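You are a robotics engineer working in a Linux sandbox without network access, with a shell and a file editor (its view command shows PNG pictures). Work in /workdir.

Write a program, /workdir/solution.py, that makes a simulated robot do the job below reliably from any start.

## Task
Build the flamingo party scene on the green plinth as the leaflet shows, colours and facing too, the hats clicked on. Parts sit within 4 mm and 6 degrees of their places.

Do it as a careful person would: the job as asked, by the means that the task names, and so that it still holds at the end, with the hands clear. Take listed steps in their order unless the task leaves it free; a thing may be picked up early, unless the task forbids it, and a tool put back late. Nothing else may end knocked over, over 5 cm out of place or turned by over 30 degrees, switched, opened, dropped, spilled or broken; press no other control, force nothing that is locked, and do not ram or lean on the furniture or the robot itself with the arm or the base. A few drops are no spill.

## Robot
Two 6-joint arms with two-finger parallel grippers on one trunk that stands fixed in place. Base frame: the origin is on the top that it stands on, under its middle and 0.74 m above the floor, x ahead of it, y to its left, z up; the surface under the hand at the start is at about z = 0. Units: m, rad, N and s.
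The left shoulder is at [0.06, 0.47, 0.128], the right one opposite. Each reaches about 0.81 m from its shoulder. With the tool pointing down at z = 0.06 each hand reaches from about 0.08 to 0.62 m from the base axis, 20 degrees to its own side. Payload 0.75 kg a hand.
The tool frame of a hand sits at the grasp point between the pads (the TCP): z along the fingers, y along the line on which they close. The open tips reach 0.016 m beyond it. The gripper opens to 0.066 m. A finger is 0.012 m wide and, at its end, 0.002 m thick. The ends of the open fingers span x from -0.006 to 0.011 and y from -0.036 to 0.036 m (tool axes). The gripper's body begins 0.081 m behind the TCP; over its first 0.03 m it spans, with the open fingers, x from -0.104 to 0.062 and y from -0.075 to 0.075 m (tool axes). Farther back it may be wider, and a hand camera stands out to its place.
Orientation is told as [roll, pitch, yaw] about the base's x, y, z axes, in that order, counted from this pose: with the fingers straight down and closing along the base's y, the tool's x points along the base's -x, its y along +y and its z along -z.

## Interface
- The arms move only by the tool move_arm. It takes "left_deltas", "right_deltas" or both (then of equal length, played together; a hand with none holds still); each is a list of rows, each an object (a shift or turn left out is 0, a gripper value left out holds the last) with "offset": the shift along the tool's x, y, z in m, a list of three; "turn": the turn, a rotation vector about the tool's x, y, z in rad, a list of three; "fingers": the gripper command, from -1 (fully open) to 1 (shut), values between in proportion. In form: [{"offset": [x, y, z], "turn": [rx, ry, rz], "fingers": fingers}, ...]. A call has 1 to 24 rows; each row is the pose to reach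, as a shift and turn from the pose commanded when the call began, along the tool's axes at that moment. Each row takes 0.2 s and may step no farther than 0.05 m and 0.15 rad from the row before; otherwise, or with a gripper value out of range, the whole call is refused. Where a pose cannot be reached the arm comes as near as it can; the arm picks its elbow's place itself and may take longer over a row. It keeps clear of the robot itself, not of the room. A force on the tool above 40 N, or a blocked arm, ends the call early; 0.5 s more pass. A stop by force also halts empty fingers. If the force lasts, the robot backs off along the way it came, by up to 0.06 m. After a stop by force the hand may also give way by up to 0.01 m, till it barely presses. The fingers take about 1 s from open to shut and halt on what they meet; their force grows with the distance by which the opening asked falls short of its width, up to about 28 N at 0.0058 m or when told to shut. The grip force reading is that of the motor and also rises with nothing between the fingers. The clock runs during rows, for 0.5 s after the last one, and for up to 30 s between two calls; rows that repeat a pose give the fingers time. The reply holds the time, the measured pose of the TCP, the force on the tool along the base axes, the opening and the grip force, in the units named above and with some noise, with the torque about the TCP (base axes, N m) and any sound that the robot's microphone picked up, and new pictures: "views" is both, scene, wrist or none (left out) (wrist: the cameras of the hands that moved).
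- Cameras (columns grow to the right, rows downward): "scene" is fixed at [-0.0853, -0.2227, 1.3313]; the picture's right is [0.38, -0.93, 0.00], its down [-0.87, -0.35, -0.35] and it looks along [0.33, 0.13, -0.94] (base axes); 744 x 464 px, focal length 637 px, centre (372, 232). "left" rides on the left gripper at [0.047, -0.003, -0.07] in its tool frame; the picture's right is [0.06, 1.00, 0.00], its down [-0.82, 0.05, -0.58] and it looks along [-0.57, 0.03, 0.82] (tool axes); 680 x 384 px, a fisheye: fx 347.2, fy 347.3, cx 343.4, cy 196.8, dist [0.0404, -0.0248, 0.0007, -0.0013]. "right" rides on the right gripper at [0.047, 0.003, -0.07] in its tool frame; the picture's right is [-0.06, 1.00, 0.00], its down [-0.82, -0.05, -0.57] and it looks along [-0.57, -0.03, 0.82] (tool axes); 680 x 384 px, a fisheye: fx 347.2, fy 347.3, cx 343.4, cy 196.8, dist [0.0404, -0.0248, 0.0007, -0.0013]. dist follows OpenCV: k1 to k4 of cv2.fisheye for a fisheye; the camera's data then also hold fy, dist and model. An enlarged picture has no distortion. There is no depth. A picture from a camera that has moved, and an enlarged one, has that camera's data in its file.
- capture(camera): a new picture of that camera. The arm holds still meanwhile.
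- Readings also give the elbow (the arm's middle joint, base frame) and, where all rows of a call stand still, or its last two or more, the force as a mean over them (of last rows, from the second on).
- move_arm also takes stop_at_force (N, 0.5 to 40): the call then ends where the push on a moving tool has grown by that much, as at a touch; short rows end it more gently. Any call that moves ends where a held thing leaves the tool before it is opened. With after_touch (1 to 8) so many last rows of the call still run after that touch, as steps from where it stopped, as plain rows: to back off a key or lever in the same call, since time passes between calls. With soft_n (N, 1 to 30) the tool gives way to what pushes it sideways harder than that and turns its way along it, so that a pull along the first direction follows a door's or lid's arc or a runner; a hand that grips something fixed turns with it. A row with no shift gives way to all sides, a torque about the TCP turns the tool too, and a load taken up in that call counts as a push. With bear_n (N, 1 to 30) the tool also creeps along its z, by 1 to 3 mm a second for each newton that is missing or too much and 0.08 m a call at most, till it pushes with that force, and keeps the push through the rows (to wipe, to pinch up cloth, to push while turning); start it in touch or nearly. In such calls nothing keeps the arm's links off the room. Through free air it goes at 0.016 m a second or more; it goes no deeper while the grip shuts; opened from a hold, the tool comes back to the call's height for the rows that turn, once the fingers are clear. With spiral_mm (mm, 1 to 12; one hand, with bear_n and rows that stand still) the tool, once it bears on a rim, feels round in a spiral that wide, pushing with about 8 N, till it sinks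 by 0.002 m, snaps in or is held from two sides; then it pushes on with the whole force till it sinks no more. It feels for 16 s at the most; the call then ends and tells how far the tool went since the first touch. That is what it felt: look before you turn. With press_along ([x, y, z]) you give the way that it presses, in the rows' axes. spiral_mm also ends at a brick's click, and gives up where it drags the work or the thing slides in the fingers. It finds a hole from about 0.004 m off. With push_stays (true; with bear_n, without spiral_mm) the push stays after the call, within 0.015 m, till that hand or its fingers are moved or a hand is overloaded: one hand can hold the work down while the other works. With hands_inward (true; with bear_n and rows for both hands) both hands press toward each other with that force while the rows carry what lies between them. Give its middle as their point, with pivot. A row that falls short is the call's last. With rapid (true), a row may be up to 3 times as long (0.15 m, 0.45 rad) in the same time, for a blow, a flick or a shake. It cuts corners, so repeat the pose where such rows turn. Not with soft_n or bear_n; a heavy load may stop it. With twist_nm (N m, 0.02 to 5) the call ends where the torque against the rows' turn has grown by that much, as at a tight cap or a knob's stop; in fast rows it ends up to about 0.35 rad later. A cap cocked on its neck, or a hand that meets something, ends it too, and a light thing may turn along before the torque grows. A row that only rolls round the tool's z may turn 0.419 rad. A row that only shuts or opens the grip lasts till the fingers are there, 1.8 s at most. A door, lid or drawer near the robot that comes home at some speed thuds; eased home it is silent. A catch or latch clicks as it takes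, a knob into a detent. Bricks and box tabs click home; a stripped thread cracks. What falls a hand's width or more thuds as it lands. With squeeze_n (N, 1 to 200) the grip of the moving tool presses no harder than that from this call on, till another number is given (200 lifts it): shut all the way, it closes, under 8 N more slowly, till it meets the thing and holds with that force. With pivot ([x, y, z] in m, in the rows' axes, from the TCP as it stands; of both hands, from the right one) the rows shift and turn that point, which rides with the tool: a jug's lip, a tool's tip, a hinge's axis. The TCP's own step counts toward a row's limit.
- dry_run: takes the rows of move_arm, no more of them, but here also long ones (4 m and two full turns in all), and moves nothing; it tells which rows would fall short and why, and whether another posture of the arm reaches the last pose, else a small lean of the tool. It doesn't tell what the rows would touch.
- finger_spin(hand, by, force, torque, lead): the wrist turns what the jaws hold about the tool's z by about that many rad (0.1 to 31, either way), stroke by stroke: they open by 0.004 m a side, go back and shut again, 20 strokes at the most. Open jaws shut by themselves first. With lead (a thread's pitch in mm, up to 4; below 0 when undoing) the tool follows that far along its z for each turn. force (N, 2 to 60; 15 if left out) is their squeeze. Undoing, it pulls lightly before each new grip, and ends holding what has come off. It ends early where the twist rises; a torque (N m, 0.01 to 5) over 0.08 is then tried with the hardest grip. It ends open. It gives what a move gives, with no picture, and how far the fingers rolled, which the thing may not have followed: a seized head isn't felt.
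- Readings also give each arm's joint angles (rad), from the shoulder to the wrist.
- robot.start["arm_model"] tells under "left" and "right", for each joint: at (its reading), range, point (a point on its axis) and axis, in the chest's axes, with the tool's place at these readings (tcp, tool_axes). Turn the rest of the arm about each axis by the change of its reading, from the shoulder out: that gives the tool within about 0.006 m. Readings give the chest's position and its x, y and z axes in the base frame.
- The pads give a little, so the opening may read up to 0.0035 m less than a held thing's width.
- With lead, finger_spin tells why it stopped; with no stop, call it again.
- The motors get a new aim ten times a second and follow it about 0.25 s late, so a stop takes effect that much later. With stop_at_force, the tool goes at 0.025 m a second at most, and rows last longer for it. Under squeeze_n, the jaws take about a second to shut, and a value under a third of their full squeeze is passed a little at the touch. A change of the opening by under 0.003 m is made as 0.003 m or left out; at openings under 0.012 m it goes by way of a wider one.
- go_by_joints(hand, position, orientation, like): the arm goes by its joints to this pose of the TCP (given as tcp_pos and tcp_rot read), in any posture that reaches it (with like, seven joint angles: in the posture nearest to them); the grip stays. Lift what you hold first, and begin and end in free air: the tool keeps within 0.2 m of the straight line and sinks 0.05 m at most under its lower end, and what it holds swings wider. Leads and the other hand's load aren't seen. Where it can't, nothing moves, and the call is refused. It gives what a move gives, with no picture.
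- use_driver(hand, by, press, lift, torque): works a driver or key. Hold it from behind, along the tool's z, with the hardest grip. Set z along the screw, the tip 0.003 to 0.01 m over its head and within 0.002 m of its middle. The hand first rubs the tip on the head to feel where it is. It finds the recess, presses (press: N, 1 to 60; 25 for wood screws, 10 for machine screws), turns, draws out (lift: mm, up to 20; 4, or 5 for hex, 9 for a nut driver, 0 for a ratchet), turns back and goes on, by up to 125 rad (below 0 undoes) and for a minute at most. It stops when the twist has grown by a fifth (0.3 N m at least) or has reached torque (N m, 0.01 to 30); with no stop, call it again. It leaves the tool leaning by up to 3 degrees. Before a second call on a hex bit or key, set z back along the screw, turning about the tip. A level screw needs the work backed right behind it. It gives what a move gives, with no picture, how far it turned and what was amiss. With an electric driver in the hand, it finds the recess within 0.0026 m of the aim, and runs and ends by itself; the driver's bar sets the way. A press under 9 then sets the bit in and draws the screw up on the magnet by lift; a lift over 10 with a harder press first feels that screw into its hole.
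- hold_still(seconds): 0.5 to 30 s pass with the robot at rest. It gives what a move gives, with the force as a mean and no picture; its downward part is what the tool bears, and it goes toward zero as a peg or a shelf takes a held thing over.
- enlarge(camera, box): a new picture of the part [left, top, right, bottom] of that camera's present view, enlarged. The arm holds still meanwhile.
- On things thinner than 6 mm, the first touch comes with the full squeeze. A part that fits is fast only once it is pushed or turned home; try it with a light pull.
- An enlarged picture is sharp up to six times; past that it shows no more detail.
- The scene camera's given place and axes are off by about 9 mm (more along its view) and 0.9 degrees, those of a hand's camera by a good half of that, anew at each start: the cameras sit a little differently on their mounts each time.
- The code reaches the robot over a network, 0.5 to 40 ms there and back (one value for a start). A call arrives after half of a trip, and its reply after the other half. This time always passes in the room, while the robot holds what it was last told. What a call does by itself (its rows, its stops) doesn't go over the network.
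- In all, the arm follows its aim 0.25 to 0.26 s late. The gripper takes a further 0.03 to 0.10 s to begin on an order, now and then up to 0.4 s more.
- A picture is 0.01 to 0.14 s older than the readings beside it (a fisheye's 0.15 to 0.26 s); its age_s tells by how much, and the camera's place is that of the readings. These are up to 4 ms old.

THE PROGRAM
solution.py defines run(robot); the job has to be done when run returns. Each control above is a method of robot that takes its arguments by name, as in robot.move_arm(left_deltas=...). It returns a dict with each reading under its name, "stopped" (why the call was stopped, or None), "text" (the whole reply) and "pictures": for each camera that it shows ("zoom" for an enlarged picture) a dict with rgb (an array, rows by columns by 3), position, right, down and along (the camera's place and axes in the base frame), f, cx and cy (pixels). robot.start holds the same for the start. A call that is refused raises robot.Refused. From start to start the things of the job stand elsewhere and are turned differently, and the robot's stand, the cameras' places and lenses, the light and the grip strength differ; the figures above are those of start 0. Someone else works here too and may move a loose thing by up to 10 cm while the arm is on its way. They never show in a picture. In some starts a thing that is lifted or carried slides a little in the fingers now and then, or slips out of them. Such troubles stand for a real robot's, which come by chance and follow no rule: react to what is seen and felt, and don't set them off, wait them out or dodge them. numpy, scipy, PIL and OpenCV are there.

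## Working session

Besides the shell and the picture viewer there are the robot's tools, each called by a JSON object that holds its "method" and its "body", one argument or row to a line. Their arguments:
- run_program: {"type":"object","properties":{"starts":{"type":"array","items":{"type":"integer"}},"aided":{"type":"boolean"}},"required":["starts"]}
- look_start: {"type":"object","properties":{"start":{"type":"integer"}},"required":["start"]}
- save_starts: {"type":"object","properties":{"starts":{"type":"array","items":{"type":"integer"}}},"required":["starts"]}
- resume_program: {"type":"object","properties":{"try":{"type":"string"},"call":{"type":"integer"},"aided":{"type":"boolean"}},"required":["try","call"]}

Start 0 reads:
t: 0.0
left_tcp_pos: [0.3239, 0.1437, 0.222]
left_tcp_rot: [0.009, 0.007, 0.0]
left_ft_force: [0.0, 0.7, -0.6]
left_moment: [0.04, 0.03, 0.03]
left_grip_width: 0.0659
left_grasp_force: 0.1
left_joint angles: [0.892, 0.216, 0.0, 1.311, 0.0, 1.627, 0.89]
left_elbow: [0.1369, 0.3751, 0.4081]
right_tcp_pos: [0.3083, -0.1749, 0.2812]
right_tcp_rot: [-0.007, 0.007, 0.002]
right_ft_force: [0.0, -0.1, -0.4]
right_moment: [-0.04, 0.01, -0.01]
right_grip_width: 0.0659
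right_grasp_force: 0.0
right_joint angles: [0.871, 0.117, 0.0, 1.246, 0.002, 1.789, 0.867]
right_elbow: [0.121, -0.398, 0.4191]
chest position: [-0.0001, -0.0, 0.1283]
chest axes: [[1.0, 0.0004, 0.0], [-0.0004, 1.0, 0.0], [0.0, 0.0, 1.0]]
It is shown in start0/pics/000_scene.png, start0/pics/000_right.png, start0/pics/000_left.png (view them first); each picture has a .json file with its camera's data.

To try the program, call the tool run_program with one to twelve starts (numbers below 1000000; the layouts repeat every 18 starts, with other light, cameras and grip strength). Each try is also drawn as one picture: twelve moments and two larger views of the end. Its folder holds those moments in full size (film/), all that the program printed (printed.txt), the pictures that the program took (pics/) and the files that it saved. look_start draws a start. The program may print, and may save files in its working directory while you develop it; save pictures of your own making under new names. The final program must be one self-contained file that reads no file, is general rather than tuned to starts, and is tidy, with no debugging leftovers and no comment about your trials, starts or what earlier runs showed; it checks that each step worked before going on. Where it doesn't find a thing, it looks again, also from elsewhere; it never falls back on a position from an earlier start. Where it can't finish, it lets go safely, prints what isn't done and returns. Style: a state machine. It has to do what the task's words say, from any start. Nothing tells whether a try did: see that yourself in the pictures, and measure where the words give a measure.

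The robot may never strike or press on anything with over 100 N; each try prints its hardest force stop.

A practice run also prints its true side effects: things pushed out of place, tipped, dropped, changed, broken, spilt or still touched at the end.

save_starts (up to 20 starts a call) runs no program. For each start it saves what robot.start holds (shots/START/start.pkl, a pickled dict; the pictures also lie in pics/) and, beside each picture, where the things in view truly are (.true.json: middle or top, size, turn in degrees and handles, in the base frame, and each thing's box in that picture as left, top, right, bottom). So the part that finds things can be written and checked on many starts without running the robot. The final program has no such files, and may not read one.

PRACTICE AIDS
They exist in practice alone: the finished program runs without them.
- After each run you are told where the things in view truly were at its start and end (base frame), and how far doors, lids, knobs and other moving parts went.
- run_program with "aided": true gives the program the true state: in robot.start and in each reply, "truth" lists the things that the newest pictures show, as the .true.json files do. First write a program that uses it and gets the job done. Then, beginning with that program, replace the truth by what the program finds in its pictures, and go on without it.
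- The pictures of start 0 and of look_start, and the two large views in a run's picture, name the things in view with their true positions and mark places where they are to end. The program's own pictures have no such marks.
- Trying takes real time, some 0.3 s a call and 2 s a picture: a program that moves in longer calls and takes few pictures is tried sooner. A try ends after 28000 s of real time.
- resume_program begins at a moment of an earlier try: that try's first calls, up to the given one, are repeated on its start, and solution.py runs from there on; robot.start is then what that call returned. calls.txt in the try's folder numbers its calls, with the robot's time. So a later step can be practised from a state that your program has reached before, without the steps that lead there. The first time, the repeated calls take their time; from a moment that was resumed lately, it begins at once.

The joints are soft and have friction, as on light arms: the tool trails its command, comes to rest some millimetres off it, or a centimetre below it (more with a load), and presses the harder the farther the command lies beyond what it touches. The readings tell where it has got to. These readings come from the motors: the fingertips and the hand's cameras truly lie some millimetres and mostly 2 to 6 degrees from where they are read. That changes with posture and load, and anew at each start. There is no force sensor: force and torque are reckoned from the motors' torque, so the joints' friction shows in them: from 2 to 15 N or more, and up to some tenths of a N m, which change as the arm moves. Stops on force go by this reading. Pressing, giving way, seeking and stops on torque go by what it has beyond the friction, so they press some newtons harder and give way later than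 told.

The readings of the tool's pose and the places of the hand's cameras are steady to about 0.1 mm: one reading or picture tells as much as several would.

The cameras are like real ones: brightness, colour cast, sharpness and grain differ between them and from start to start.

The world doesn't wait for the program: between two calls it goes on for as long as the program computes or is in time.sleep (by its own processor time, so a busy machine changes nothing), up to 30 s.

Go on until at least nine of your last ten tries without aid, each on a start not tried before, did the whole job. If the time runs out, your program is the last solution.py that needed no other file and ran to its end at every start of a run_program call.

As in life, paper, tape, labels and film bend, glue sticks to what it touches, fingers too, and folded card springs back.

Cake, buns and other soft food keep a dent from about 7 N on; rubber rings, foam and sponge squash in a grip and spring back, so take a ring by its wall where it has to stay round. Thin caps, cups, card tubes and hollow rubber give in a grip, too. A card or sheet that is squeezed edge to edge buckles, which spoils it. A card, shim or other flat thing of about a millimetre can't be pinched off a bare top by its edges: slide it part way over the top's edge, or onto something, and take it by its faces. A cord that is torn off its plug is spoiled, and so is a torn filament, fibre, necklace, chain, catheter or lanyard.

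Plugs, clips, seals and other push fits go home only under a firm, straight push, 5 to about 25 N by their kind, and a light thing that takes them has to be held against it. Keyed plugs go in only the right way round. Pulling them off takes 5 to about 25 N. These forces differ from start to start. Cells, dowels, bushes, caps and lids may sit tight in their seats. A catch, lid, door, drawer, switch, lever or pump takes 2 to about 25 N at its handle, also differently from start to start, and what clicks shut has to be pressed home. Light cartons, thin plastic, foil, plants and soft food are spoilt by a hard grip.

```bash
cd /workdir; ls -laR . | head -50; cat start0/pics/*.json
```

```text
.:
total 16
drwxr-xr-x  4 agent agent 4096 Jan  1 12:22 .
drwxr-xr-x 22 root  root  4096 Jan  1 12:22 ..
drwxr-xr-x  2 agent agent 4096 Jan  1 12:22 pics
drwxr-xr-x  3 agent agent 4096 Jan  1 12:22 start0

./pics:
total 8
drwxr-xr-x 2 agent agent 4096 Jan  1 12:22 .
drwxr-xr-x 4 agent agent 4096 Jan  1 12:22 ..

./start0:
total 12
drwxr-xr-x 3 agent agent 4096 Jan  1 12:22 .
drwxr-xr-x 4 agent agent 4096 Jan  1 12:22 ..
drwxr-xr-x 2 agent agent 4096 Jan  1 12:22 pics

./start0/pics:
total 1296
drwxr-xr-x 2 agent agent   4096 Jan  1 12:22 .
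drwxr-xr-x 3 agent agent   4096 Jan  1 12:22 ..
-rw-r--r-- 1 agent agent    274 Jan  1  1970 000_left.json
-rw-r--r-- 1 agent agent 382523 Jan  1  1970 000_left.png
-rw-r--r-- 1 agent agent    275 Jan  1  1970 000_right.json
-rw-r--r-- 1 agent agent 380707 Jan  1  1970 000_right.png
-rw-r--r-- 1 agent agent    199 Jan  1  1970 000_scene.json
-rw-r--r-- 1 agent agent 537231 Jan  1  1970 000_scene.png
{"position": [0.2772, 0.1393, 0.2918], "right": [-0.0594, 0.9982, 0.0103], "down": [0.8214, 0.043, 0.5688], "along": [0.5673, 0.0422, -0.8224], "f": 347.2, "cx": 343.4, "cy": 196.8, "fy": 347.3, "dist": [0.0404, -0.0248, 0.0007, -0.0013], "model": "fisheye", "age_s": 0.242}{"position": [0.2619, -0.173, 0.3522], "right": [0.0575, 0.9983, -0.0074], "down": [0.8219, -0.0431, 0.568], "along": [0.5668, -0.0388, -0.823], "f": 347.2, "cx": 343.4, "cy": 196.8, "fy": 347.3, "dist": [0.0404, -0.0248, 0.0007, -0.0013], "model": "fisheye", "age_s": 0.192}{"position": [-0.0853, -0.2227, 1.3313], "right": [0.3754, -0.9269, 0.0], "down": [-0.8668, -0.351, -0.3541], "along": [0.3282, 0.1329, -0.9352], "f": 637.4, "cx": 372.0, "cy": 232.0, "age_s": 0.087}
```

View /workdir/start0/pics/000_scene.png

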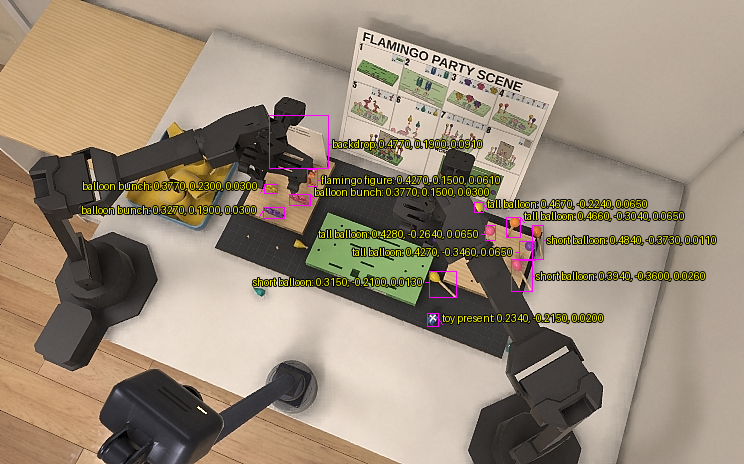

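View /workdir/start0/pics/000_right.png

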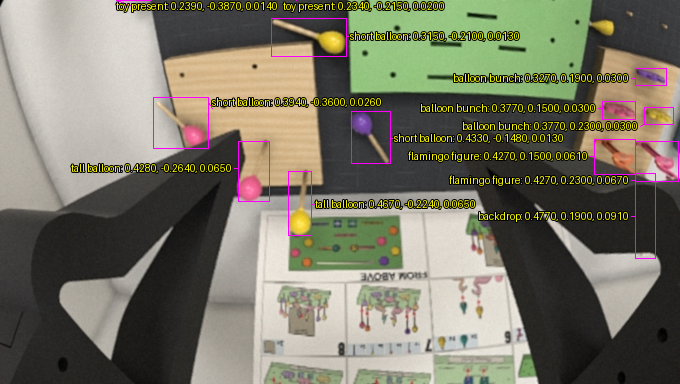

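View /workdir/start0/pics/000_left.png

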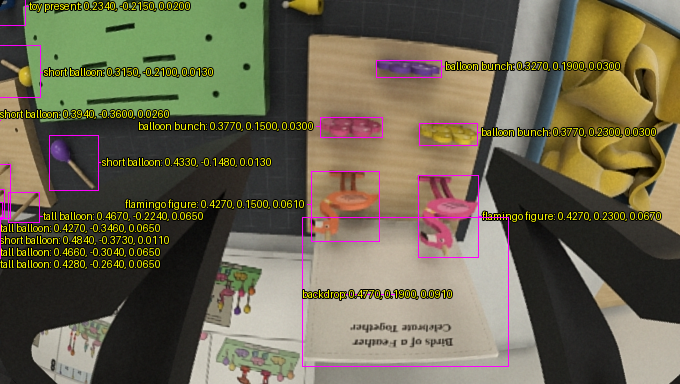

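{"method": "save_starts", "body": {
  "starts": [0,1,2,3,4,5,6,7,8,9,10,11,12,13,14,15,16,17]
}}

```text
shots/0: start.pkl, pics/000_scene.true.json, pics/000_right.true.json, pics/000_left.true.json
shots/1: start.pkl, pics/000_scene.true.json, pics/000_right.true.json, pics/000_left.true.json
shots/2: start.pkl, pics/000_scene.true.json, pics/000_right.true.json, pics/000_left.true.json
shots/3: start.pkl, pics/000_scene.true.json, pics/000_right.true.json, pics/000_left.true.json
shots/4: start.pkl, pics/000_scene.true.json, pics/000_right.true.json, pics/000_left.true.json
shots/5: start.pkl, pics/000_scene.true.json, pics/000_right.true.json, pics/000_left.true.json
shots/6: start.pkl, pics/000_scene.true.json, pics/000_right.true.json, pics/000_left.true.json
shots/7: start.pkl, pics/000_scene.true.json, pics/000_right.true.json, pics/000_left.true.json
shots/8: start.pkl, pics/000_scene.true.json, pics/000_right.true.json, pics/000_left.true.json
shots/9: start.pkl, pics/000_scene.true.json, pics/000_right.true.json, pics/000_left.true.json
shots/10: start.pkl, pics/000_scene.true.json, pics/000_right.true.json, pics/000_left.true.json
shots/11: start.pkl, pics/000_scene.true.json, pics/000_right.true.json, pics/000_left.true.json
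shots/12: start.pkl, pics/000_scene.true.json, pics/000_right.true.json, pics/000_left.true.json
shots/13: start.pkl, pics/000_scene.true.json, pics/000_right.true.json, pics/000_left.true.json
shots/14: start.pkl, pics/000_scene.true.json, pics/000_right.true.json, pics/000_left.true.json
shots/15: start.pkl, pics/000_scene.true.json, pics/000_right.true.json, pics/000_left.true.json
shots/16: start.pkl, pics/000_scene.true.json, pics/000_right.true.json, pics/000_left.true.json
shots/17: start.pkl, pics/000_scene.true.json, pics/000_right.true.json, pics/000_left.true.json
```

{"method": "look_start", "body": {
  "start": 1
}}

```text
t: 0.0
left_tcp_pos: [0.3208, 0.15, 0.2218]
left_tcp_rot: [0.009, 0.003, -0.001]
left_ft_force: [-0.3, -0.1, 0.5]
left_moment: [-0.03, 0.0, -0.04]
left_grip_width: 0.0661
left_grasp_force: 0.1
left_joint angles: [0.888, 0.19, 0.0, 1.347, -0.002, 1.614, 0.885]
left_elbow: [0.1331, 0.3809, 0.4109]
right_tcp_pos: [0.3338, -0.1175, 0.2217]
right_tcp_rot: [-0.01, 0.008, 0.002]
right_ft_force: [0.4, 0.5, 0.2]
right_moment: [0.0, -0.03, -0.02]
right_grip_width: 0.0661
right_grasp_force: 0.2
right_joint angles: [0.911, 0.318, 0.0, 1.164, 0.0, 1.674, 0.908]
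right_elbow: [0.1521, -0.3511, 0.394]
chest position: [-0.0002, -0.0001, 0.1279]
chest axes: [[1.0, 0.0, 0.0], [0.0, 1.0, 0.0], [0.0, 0.0, 1.0]]
pictures: runs/002_start1/pics/000_scene.png, runs/002_start1/pics/000_right.png, runs/002_start1/pics/000_left.png
```

```bash
cd /workdir; nproc; free -g; python3 -c "import sys,numpy,scipy,cv2,PIL;print(sys.version,numpy.__version__,scipy.__version__,cv2.__version__,PIL.__version__)"; pip list 2>/dev/null; ls shots/0 shots/0/pics; cat shots/0/pics/000_scene.true.json; echo; cat shots/0/pics/000_right.true.json; echo; cat shots/0/pics/000_left.true.json
```

```text
2
               total        used        free      shared  buff/cache   available
Mem:               3           0           3           0           0           3
Swap:              0           0           0
3.13.15 (main, Aug  5 2026, 12:25:43) [GCC 15.3.0] 2.3.5 1.16.1 4.12.0 12.3.0
shots/0:
pics
start.pkl

shots/0/pics:
000_left.json
000_left.png
000_left.true.json
000_right.json
000_right.png
000_right.true.json
000_scene.json
000_scene.png
000_scene.true.json
{"time_s": 0.0, "things": [{"name": "flamingo figure", "centre": [0.427, 0.23, 0.067], "size": [0.058, 0.004, 0.118], "yaw": -90.0, "tilt": 0, "foot_top_z": [0.008, 0.126]}, {"name": "flamingo figure", "centre": [0.427, 0.15, 0.061], "size": [0.051, 0.004, 0.106], "yaw": -90.0, "tilt": 0, "foot_top_z": [0.008, 0.114], "box": [307, 169, 317, 186]}, {"name": "balloon bunch", "centre": [0.377, 0.23, 0.03], "size": [0.048, 0.004, 0.044], "yaw": -90.0, "tilt": 0, "foot_top_z": [0.008, 0.052], "box": [264, 184, 277, 193]}, {"name": "balloon bunch", "centre": [0.377, 0.15, 0.03], "size": [0.048, 0.004, 0.044], "yaw": -90.0, "tilt": 0, "foot_top_z": [0.008, 0.052], "box": [289, 194, 310, 205]}, {"name": "balloon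 bunch", "centre": [0.327, 0.19, 0.03], "size": [0.048, 0.004, 0.044], "yaw": -90.0, "tilt": 0, "foot_top_z": [0.008, 0.052], "box": [263, 207, 284, 218]}, {"name": "backdrop", "centre": [0.477, 0.19, 0.091], "size": [0.13, 0.004, 0.166], "yaw": -90.0, "tilt": 0, "foot_top_z": [0.008, 0.174], "box": [269, 115, 328, 168]}, {"name": "tall balloon", "centre": [0.427, -0.346, 0.065], "size": [0.021, 0.02, 0.113], "yaw": -90.0, "tilt": 1, "foot_top_z": [0.008, 0.121], "box": [519, 241, 535, 260]}, {"name": "tall balloon", "centre": [0.467, -0.224, 0.065], "size": [0.021, 0.02, 0.113], "yaw": -90.0, "tilt": 1, "foot_top_z": [0.008, 0.121], "box": [474, 202, 483, 212]}, {"name": "short balloon", "centre": [0.394, -0.36, 0.026], "size": [0.021, 0.02, 0.074], "yaw": -59.0, "tilt": 74, "foot_top_z": [0.002, 0.05], "box": [511, 259, 532, 291]}, {"name": "short balloon", "centre": [0.484, -0.373, 0.011], "size": [0.021, 0.02, 0.074], "yaw": 122.0, "tilt": 76, "foot_top_z": [-0.008, 0.029], "box": [532, 225, 543, 259]}, {"name": "tall balloon", "centre": [0.466, -0.304, 0.065], "size": [0.021, 0.02, 0.113], "yaw": -90.0, "tilt": 1, "foot_top_z": [0.008, 0.121], "box": [506, 217, 520, 237]}, {"name": "tall balloon", "centre": [0.428, -0.264, 0.065], "size": [0.021, 0.02, 0.113], "yaw": -90.0, "tilt": 1, "foot_top_z": [0.008, 0.121], "box": [485, 225, 495, 240]}, {"name": "short balloon", "centre": [0.315, -0.21, 0.013], "size": [0.021, 0.02, 0.074], "yaw": 158.0, "tilt": 82, "foot_top_z": [-0.002, 0.028], "box": [429, 271, 456, 297]}, {"name": "short balloon", "centre": [0.433, -0.148, 0.013], "size": [0.021, 0.02, 0.074], "yaw": -61.0, "tilt": 82, "foot_top_z": [-0.002, 0.028]}, {"name": "toy present", "centre": [0.239, -0.387, 0.014], "size": [0.016, 0.016, 0.028], "yaw": 92.0, "tilt":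 0, "foot_top_z": [0.0, 0.028]}, {"name": "toy present", "centre": [0.234, -0.215, 0.02], "size": [0.016, 0.016, 0.028], "yaw": 71.0, "tilt": 0, "foot_top_z": [0.006, 0.034], "box": [427, 313, 438, 326]}]}
{"time_s": 0.0, "things": [{"name": "flamingo figure", "centre": [0.427, 0.23, 0.067], "size": [0.058, 0.004, 0.118], "yaw": -90.0, "tilt": 0, "foot_top_z": [0.008, 0.126], "box": [635, 141, 678, 181]}, {"name": "flamingo figure", "centre": [0.427, 0.15, 0.061], "size": [0.051, 0.004, 0.106], "yaw": -90.0, "tilt": 0, "foot_top_z": [0.008, 0.114], "box": [594, 139, 635, 174]}, {"name": "balloon bunch", "centre": [0.377, 0.23, 0.03], "size": [0.048, 0.004, 0.044], "yaw": -90.0, "tilt": 0, "foot_top_z": [0.008, 0.052], "box": [644, 107, 673, 124]}, {"name": "balloon bunch", "centre": [0.377, 0.15, 0.03], "size": [0.048, 0.004, 0.044], "yaw": -90.0, "tilt": 0, "foot_top_z": [0.008, 0.052], "box": [602, 101, 635, 119]}, {"name": "balloon bunch", "centre": [0.327, 0.19, 0.03], "size": [0.048, 0.004, 0.044], "yaw": -90.0, "tilt": 0, "foot_top_z": [0.008, 0.052], "box": [635, 68, 666, 85]}, {"name": "backdrop", "centre": [0.477, 0.19, 0.091], "size": [0.13, 0.004, 0.166], "yaw": -90.0, "tilt": 0, "foot_top_z": [0.008, 0.174], "box": [635, 173, 655, 258]}, {"name": "tall balloon", "centre": [0.427, -0.346, 0.065], "size": [0.021, 0.02, 0.113], "yaw": -90.0, "tilt": 1, "foot_top_z": [0.008, 0.121]}, {"name": "tall balloon", "centre": [0.467, -0.224, 0.065], "size": [0.021, 0.02, 0.113], "yaw": -90.0, "tilt": 1, "foot_top_z": [0.008, 0.121], "box": [288, 171, 311, 235]}, {"name": "short balloon", "centre": [0.394, -0.36, 0.026], "size": [0.021, 0.02, 0.074], "yaw": -59.0, "tilt": 74, "foot_top_z": [0.002, 0.05], "box": [153, 97, 208, 148]}, {"name": "short balloon", "centre": [0.484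, -0.373, 0.011], "size": [0.021, 0.02, 0.074], "yaw": 122.0, "tilt": 76, "foot_top_z": [-0.008, 0.029]}, {"name": "tall balloon", "centre": [0.466, -0.304, 0.065], "size": [0.021, 0.02, 0.113], "yaw": -90.0, "tilt": 1, "foot_top_z": [0.008, 0.121]}, {"name": "tall balloon", "centre": [0.428, -0.264, 0.065], "size": [0.021, 0.02, 0.113], "yaw": -90.0, "tilt": 1, "foot_top_z": [0.008, 0.121], "box": [238, 141, 269, 201]}, {"name": "short balloon", "centre": [0.315, -0.21, 0.013], "size": [0.021, 0.02, 0.074], "yaw": 158.0, "tilt": 82, "foot_top_z": [-0.002, 0.028], "box": [271, 18, 346, 56]}, {"name": "short balloon", "centre": [0.433, -0.148, 0.013], "size": [0.021, 0.02, 0.074], "yaw": -61.0, "tilt": 82, "foot_top_z": [-0.002, 0.028], "box": [351, 111, 390, 163]}, {"name": "toy present", "centre": [0.239, -0.387, 0.014], "size": [0.016, 0.016, 0.028], "yaw": 92.0, "tilt": 0, "foot_top_z": [0.0, 0.028], "box": [116, -26, 151, 0]}, {"name": "toy present", "centre": [0.234, -0.215, 0.02], "size": [0.016, 0.016, 0.028], "yaw": 71.0, "tilt": 0, "foot_top_z": [0.006, 0.034], "box": [283, -61, 310, -38]}]}
{"time_s": 0.0, "things": [{"name": "flamingo figure", "centre": [0.427, 0.23, 0.067], "size": [0.058, 0.004, 0.118], "yaw": -90.0, "tilt": 0, "foot_top_z": [0.008, 0.126], "box": [418, 175, 478, 257]}, {"name": "flamingo figure", "centre": [0.427, 0.15, 0.061], "size": [0.051, 0.004, 0.106], "yaw": -90.0, "tilt": 0, "foot_top_z": [0.008, 0.114], "box": [311, 171, 379, 241]}, {"name": "balloon bunch", "centre": [0.377, 0.23, 0.03], "size": [0.048, 0.004, 0.044], "yaw": -90.0, "tilt": 0, "foot_top_z": [0.008, 0.052], "box": [419, 123, 477, 145]}, {"name": "balloon bunch", "centre": [0.377, 0.15, 0.03], "size": [0.048, 0.004, 0.044], "yaw": -90.0, "tilt": 0, "foot_top_z": [0.008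, 0.052], "box": [320, 117, 382, 137]}, {"name": "balloon bunch", "centre": [0.327, 0.19, 0.03], "size": [0.048, 0.004, 0.044], "yaw": -90.0, "tilt": 0, "foot_top_z": [0.008, 0.052], "box": [376, 60, 441, 77]}, {"name": "backdrop", "centre": [0.477, 0.19, 0.091], "size": [0.13, 0.004, 0.166], "yaw": -90.0, "tilt": 0, "foot_top_z": [0.008, 0.174], "box": [302, 217, 508, 366]}, {"name": "tall balloon", "centre": [0.427, -0.346, 0.065], "size": [0.021, 0.02, 0.113], "yaw": -90.0, "tilt": 1, "foot_top_z": [0.008, 0.121], "box": [-54, 163, -19, 198]}, {"name": "tall balloon", "centre": [0.467, -0.224, 0.065], "size": [0.021, 0.02, 0.113], "yaw": -90.0, "tilt": 1, "foot_top_z": [0.008, 0.121], "box": [8, 192, 39, 222]}, {"name": "short balloon", "centre": [0.394, -0.36, 0.026], "size": [0.021, 0.02, 0.074], "yaw": -59.0, "tilt": 74, "foot_top_z": [0.002, 0.05], "box": [-45, 120, -18, 168]}, {"name": "short balloon", "centre": [0.484, -0.373, 0.011], "size": [0.021, 0.02, 0.074], "yaw": 122.0, "tilt": 76, "foot_top_z": [-0.008, 0.029], "box": [-11, 202, 2, 219]}, {"name": "tall balloon", "centre": [0.466, -0.304, 0.065], "size": [0.021, 0.02, 0.113], "yaw": -90.0, "tilt": 1, "foot_top_z": [0.008, 0.121], "box": [-26, 189, 4, 217]}, {"name": "tall balloon", "centre": [0.428, -0.264, 0.065], "size": [0.021, 0.02, 0.113], "yaw": -90.0, "tilt": 1, "foot_top_z": [0.008, 0.121], "box": [-43, 164, 10, 218]}, {"name": "short balloon", "centre": [0.315, -0.21, 0.013], "size": [0.021, 0.02, 0.074], "yaw": 158.0, "tilt": 82, "foot_top_z": [-0.002, 0.028], "box": [-6, 45, 40, 97]}, {"name": "short balloon", "centre": [0.433, -0.148, 0.013], "size": [0.021, 0.02, 0.074], "yaw": -61.0, "tilt": 82, "foot_top_z": [-0.002, 0.028], "box": [49, 135, 98, 190]}, {"name": "toy present", "centre": [0.239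, -0.387, 0.014], "size": [0.016, 0.016, 0.028], "yaw": 92.0, "tilt": 0, "foot_top_z": [0.0, 0.028]}, {"name": "toy present", "centre": [0.234, -0.215, 0.02], "size": [0.016, 0.016, 0.028], "yaw": 71.0, "tilt": 0, "foot_top_z": [0.006, 0.034], "box": [-18, -24, 25, 25]}]}
```

```bash
cd /workdir; python3 -c "
import pickle
s=pickle.load(open('shots/0/start.pkl','rb'))
for k,v in s.items():
    if k=='pictures':
        for c,p in v.items(): print(c,{a:(b if a!='rgb' else b.shape) for a,b in p.items()})
    else: print(k,v)
"
```

```text
stopped None
text t: 0.0
left_tcp_pos: [0.3239, 0.1437, 0.222]
left_tcp_rot: [0.009, 0.007, 0.0]
left_ft_force: [0.0, 0.7, -0.6]
left_moment: [0.04, 0.03, 0.03]
left_grip_width: 0.0659
left_grasp_force: 0.1
left_joint angles: [0.892, 0.216, 0.0, 1.311, 0.0, 1.627, 0.89]
left_elbow: [0.1369, 0.3751, 0.4081]
right_tcp_pos: [0.3083, -0.1749, 0.2812]
right_tcp_rot: [-0.007, 0.007, 0.002]
right_ft_force: [0.0, -0.1, -0.4]
right_moment: [-0.04, 0.01, -0.01]
right_grip_width: 0.0659
right_grasp_force: 0.0
right_joint angles: [0.871, 0.117, 0.0, 1.246, 0.002, 1.789, 0.867]
right_elbow: [0.121, -0.398, 0.4191]
chest position: [-0.0001, -0.0, 0.1283]
chest axes: [[1.0, 0.0004, 0.0], [-0.0004, 1.0, 0.0], [0.0, 0.0, 1.0]]
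t 0.0
left_tcp_pos [0.3239, 0.1437, 0.222]
left_tcp_rot [0.009, 0.007, 0.0]
left_ft_force [0.0, 0.7, -0.6]
left_moment [0.04, 0.03, 0.03]
left_grip_width 0.0659
left_grasp_force 0.1
left_joint angles [0.892, 0.216, 0.0, 1.311, 0.0, 1.627, 0.89]
left_elbow [0.1369, 0.3751, 0.4081]
right_tcp_pos [0.3083, -0.1749, 0.2812]
right_tcp_rot [-0.007, 0.007, 0.002]
right_ft_force [0.0, -0.1, -0.4]
right_moment [-0.04, 0.01, -0.01]
right_grip_width 0.0659
right_grasp_force 0.0
right_joint angles [0.871, 0.117, 0.0, 1.246, 0.002, 1.789, 0.867]
right_elbow [0.121, -0.398, 0.4191]
chest position [-0.0001, -0.0, 0.1283]
chest axes [[1.0, 0.0004, 0.0], [-0.0004, 1.0, 0.0], [0.0, 0.0, 1.0]]
scene {'position': array([-0.0853, -0.2227,  1.3313]), 'right': array([ 0.3754, -0.9269,  0.    ]), 'down': array([-0.8668, -0.351 , -0.3541]), 'along': array([ 0.3282,  0.1329, -0.9352]), 'f': 637.4, 'cx': 372.0, 'cy': 232.0, 'age_s': 0.087, 'rgb': (464, 744, 3)}
right {'position': array([ 0.2619, -0.173 ,  0.3522]), 'right': array([ 0.0575,  0.9983, -0.0074]), 'down': array([ 0.8219, -0.0431,  0.568 ]), 'along': array([ 0.5668, -0.0388, -0.823 ]), 'f': 347.2, 'cx': 343.4, 'cy': 196.8, 'fy': 347.3, 'dist': array([ 0.0404, -0.0248,  0.0007, -0.0013]), 'model': 'fisheye', 'age_s': 0.192, 'rgb': (384, 680, 3)}
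left {'position': array([0.2772, 0.1393, 0.2918]), 'right': array([-0.0594,  0.9982,  0.0103]), 'down': array([0.8214, 0.043 , 0.5688]), 'along': array([ 0.5673,  0.0422, -0.8224]), 'f': 347.2, 'cx': 343.4, 'cy': 196.8, 'fy': 347.3, 'dist': array([ 0.0404, -0.0248,  0.0007, -0.0013]), 'model': 'fisheye', 'age_s': 0.242, 'rgb': (384, 680, 3)}
arm_model {'left': {'at': [0.89134, 0.21607, 0.0, 1.31074, -0.00035, 1.62647, 0.89047], 'range': [[-3.05433, 3.05433], [-1.81514, 1.22173], [0.0, 0.0], [0.03491, 3.10669], [-3.05433, 3.05433], [-1.8326, 2.19911], [-3.05433, 3.05433]], 'point': [[0.06, 0.47, -0.048], [0.06, 0.47, 0.0], [0.06, 0.47, 0.0], [0.137, 0.3747, 0.2803], [0.2625, 0.2193, 0.2891], [0.3253, 0.1416, 0.2935], [0.3246, 0.1425, 0.1888]], 'axis': [[0.0, 0.0, -1.0], [0.7779, 0.6284, 0.0], [0.0, 0.0, 0.0], [0.7779, 0.6284, 0.0], [-0.6278, 0.7772, -0.044], [0.7779, 0.6284, 0.0004], [0.007, -0.0093, 0.9999]], 'slides': [False, False, False, False, False, False, False], 'tcp': [0.324, 0.1434, 0.0938], 'tool_axes': [[-1.0, 0.0001, 0.0062], [0.0002, 1.0, 0.0093], [-0.0062, 0.0093, -0.9999]]}, 'right': {'at': [0.87074, 0.11694, 0.0, 1.24599, 0.00122, 1.78931, 0.86813], 'range': [[-3.05433, 3.05433], [-1.81514, 1.22173], [0.0, 0.0], [0.03491, 3.10669], [-3.05433, 3.05433], [-1.8326, 2.19911], [-3.05433, 3.05433]], 'point': [[0.06, -0.47, -0.048], [0.06, -0.47, 0.0], [0.06, -0.47, 0.0], [0.1206, -0.398, 0.291], [0.2467, -0.2483, 0.3323], [0.3097, -0.1735, 0.353], [0.3089, -0.1743, 0.2482]], 'axis': [[0.0, 0.0, 1.0], [-0.7648, 0.6442, 0.0], [0.0, 0.0, 0.0], [-0.7648, 0.6442, 0.0], [0.6303, 0.7484, 0.2065], [-0.765, 0.644, 0.0013], [-0.0077, -0.0072, -0.9999]], 'slides': [False, False, False, False, False, False, False], 'tcp': [0.3083, -0.1749, 0.1532], 'tool_axes': [[-1.0, -0.0021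, 0.007], [-0.0022, 1.0, -0.0072], [-0.0069, -0.0072, -1.0]]}}
```

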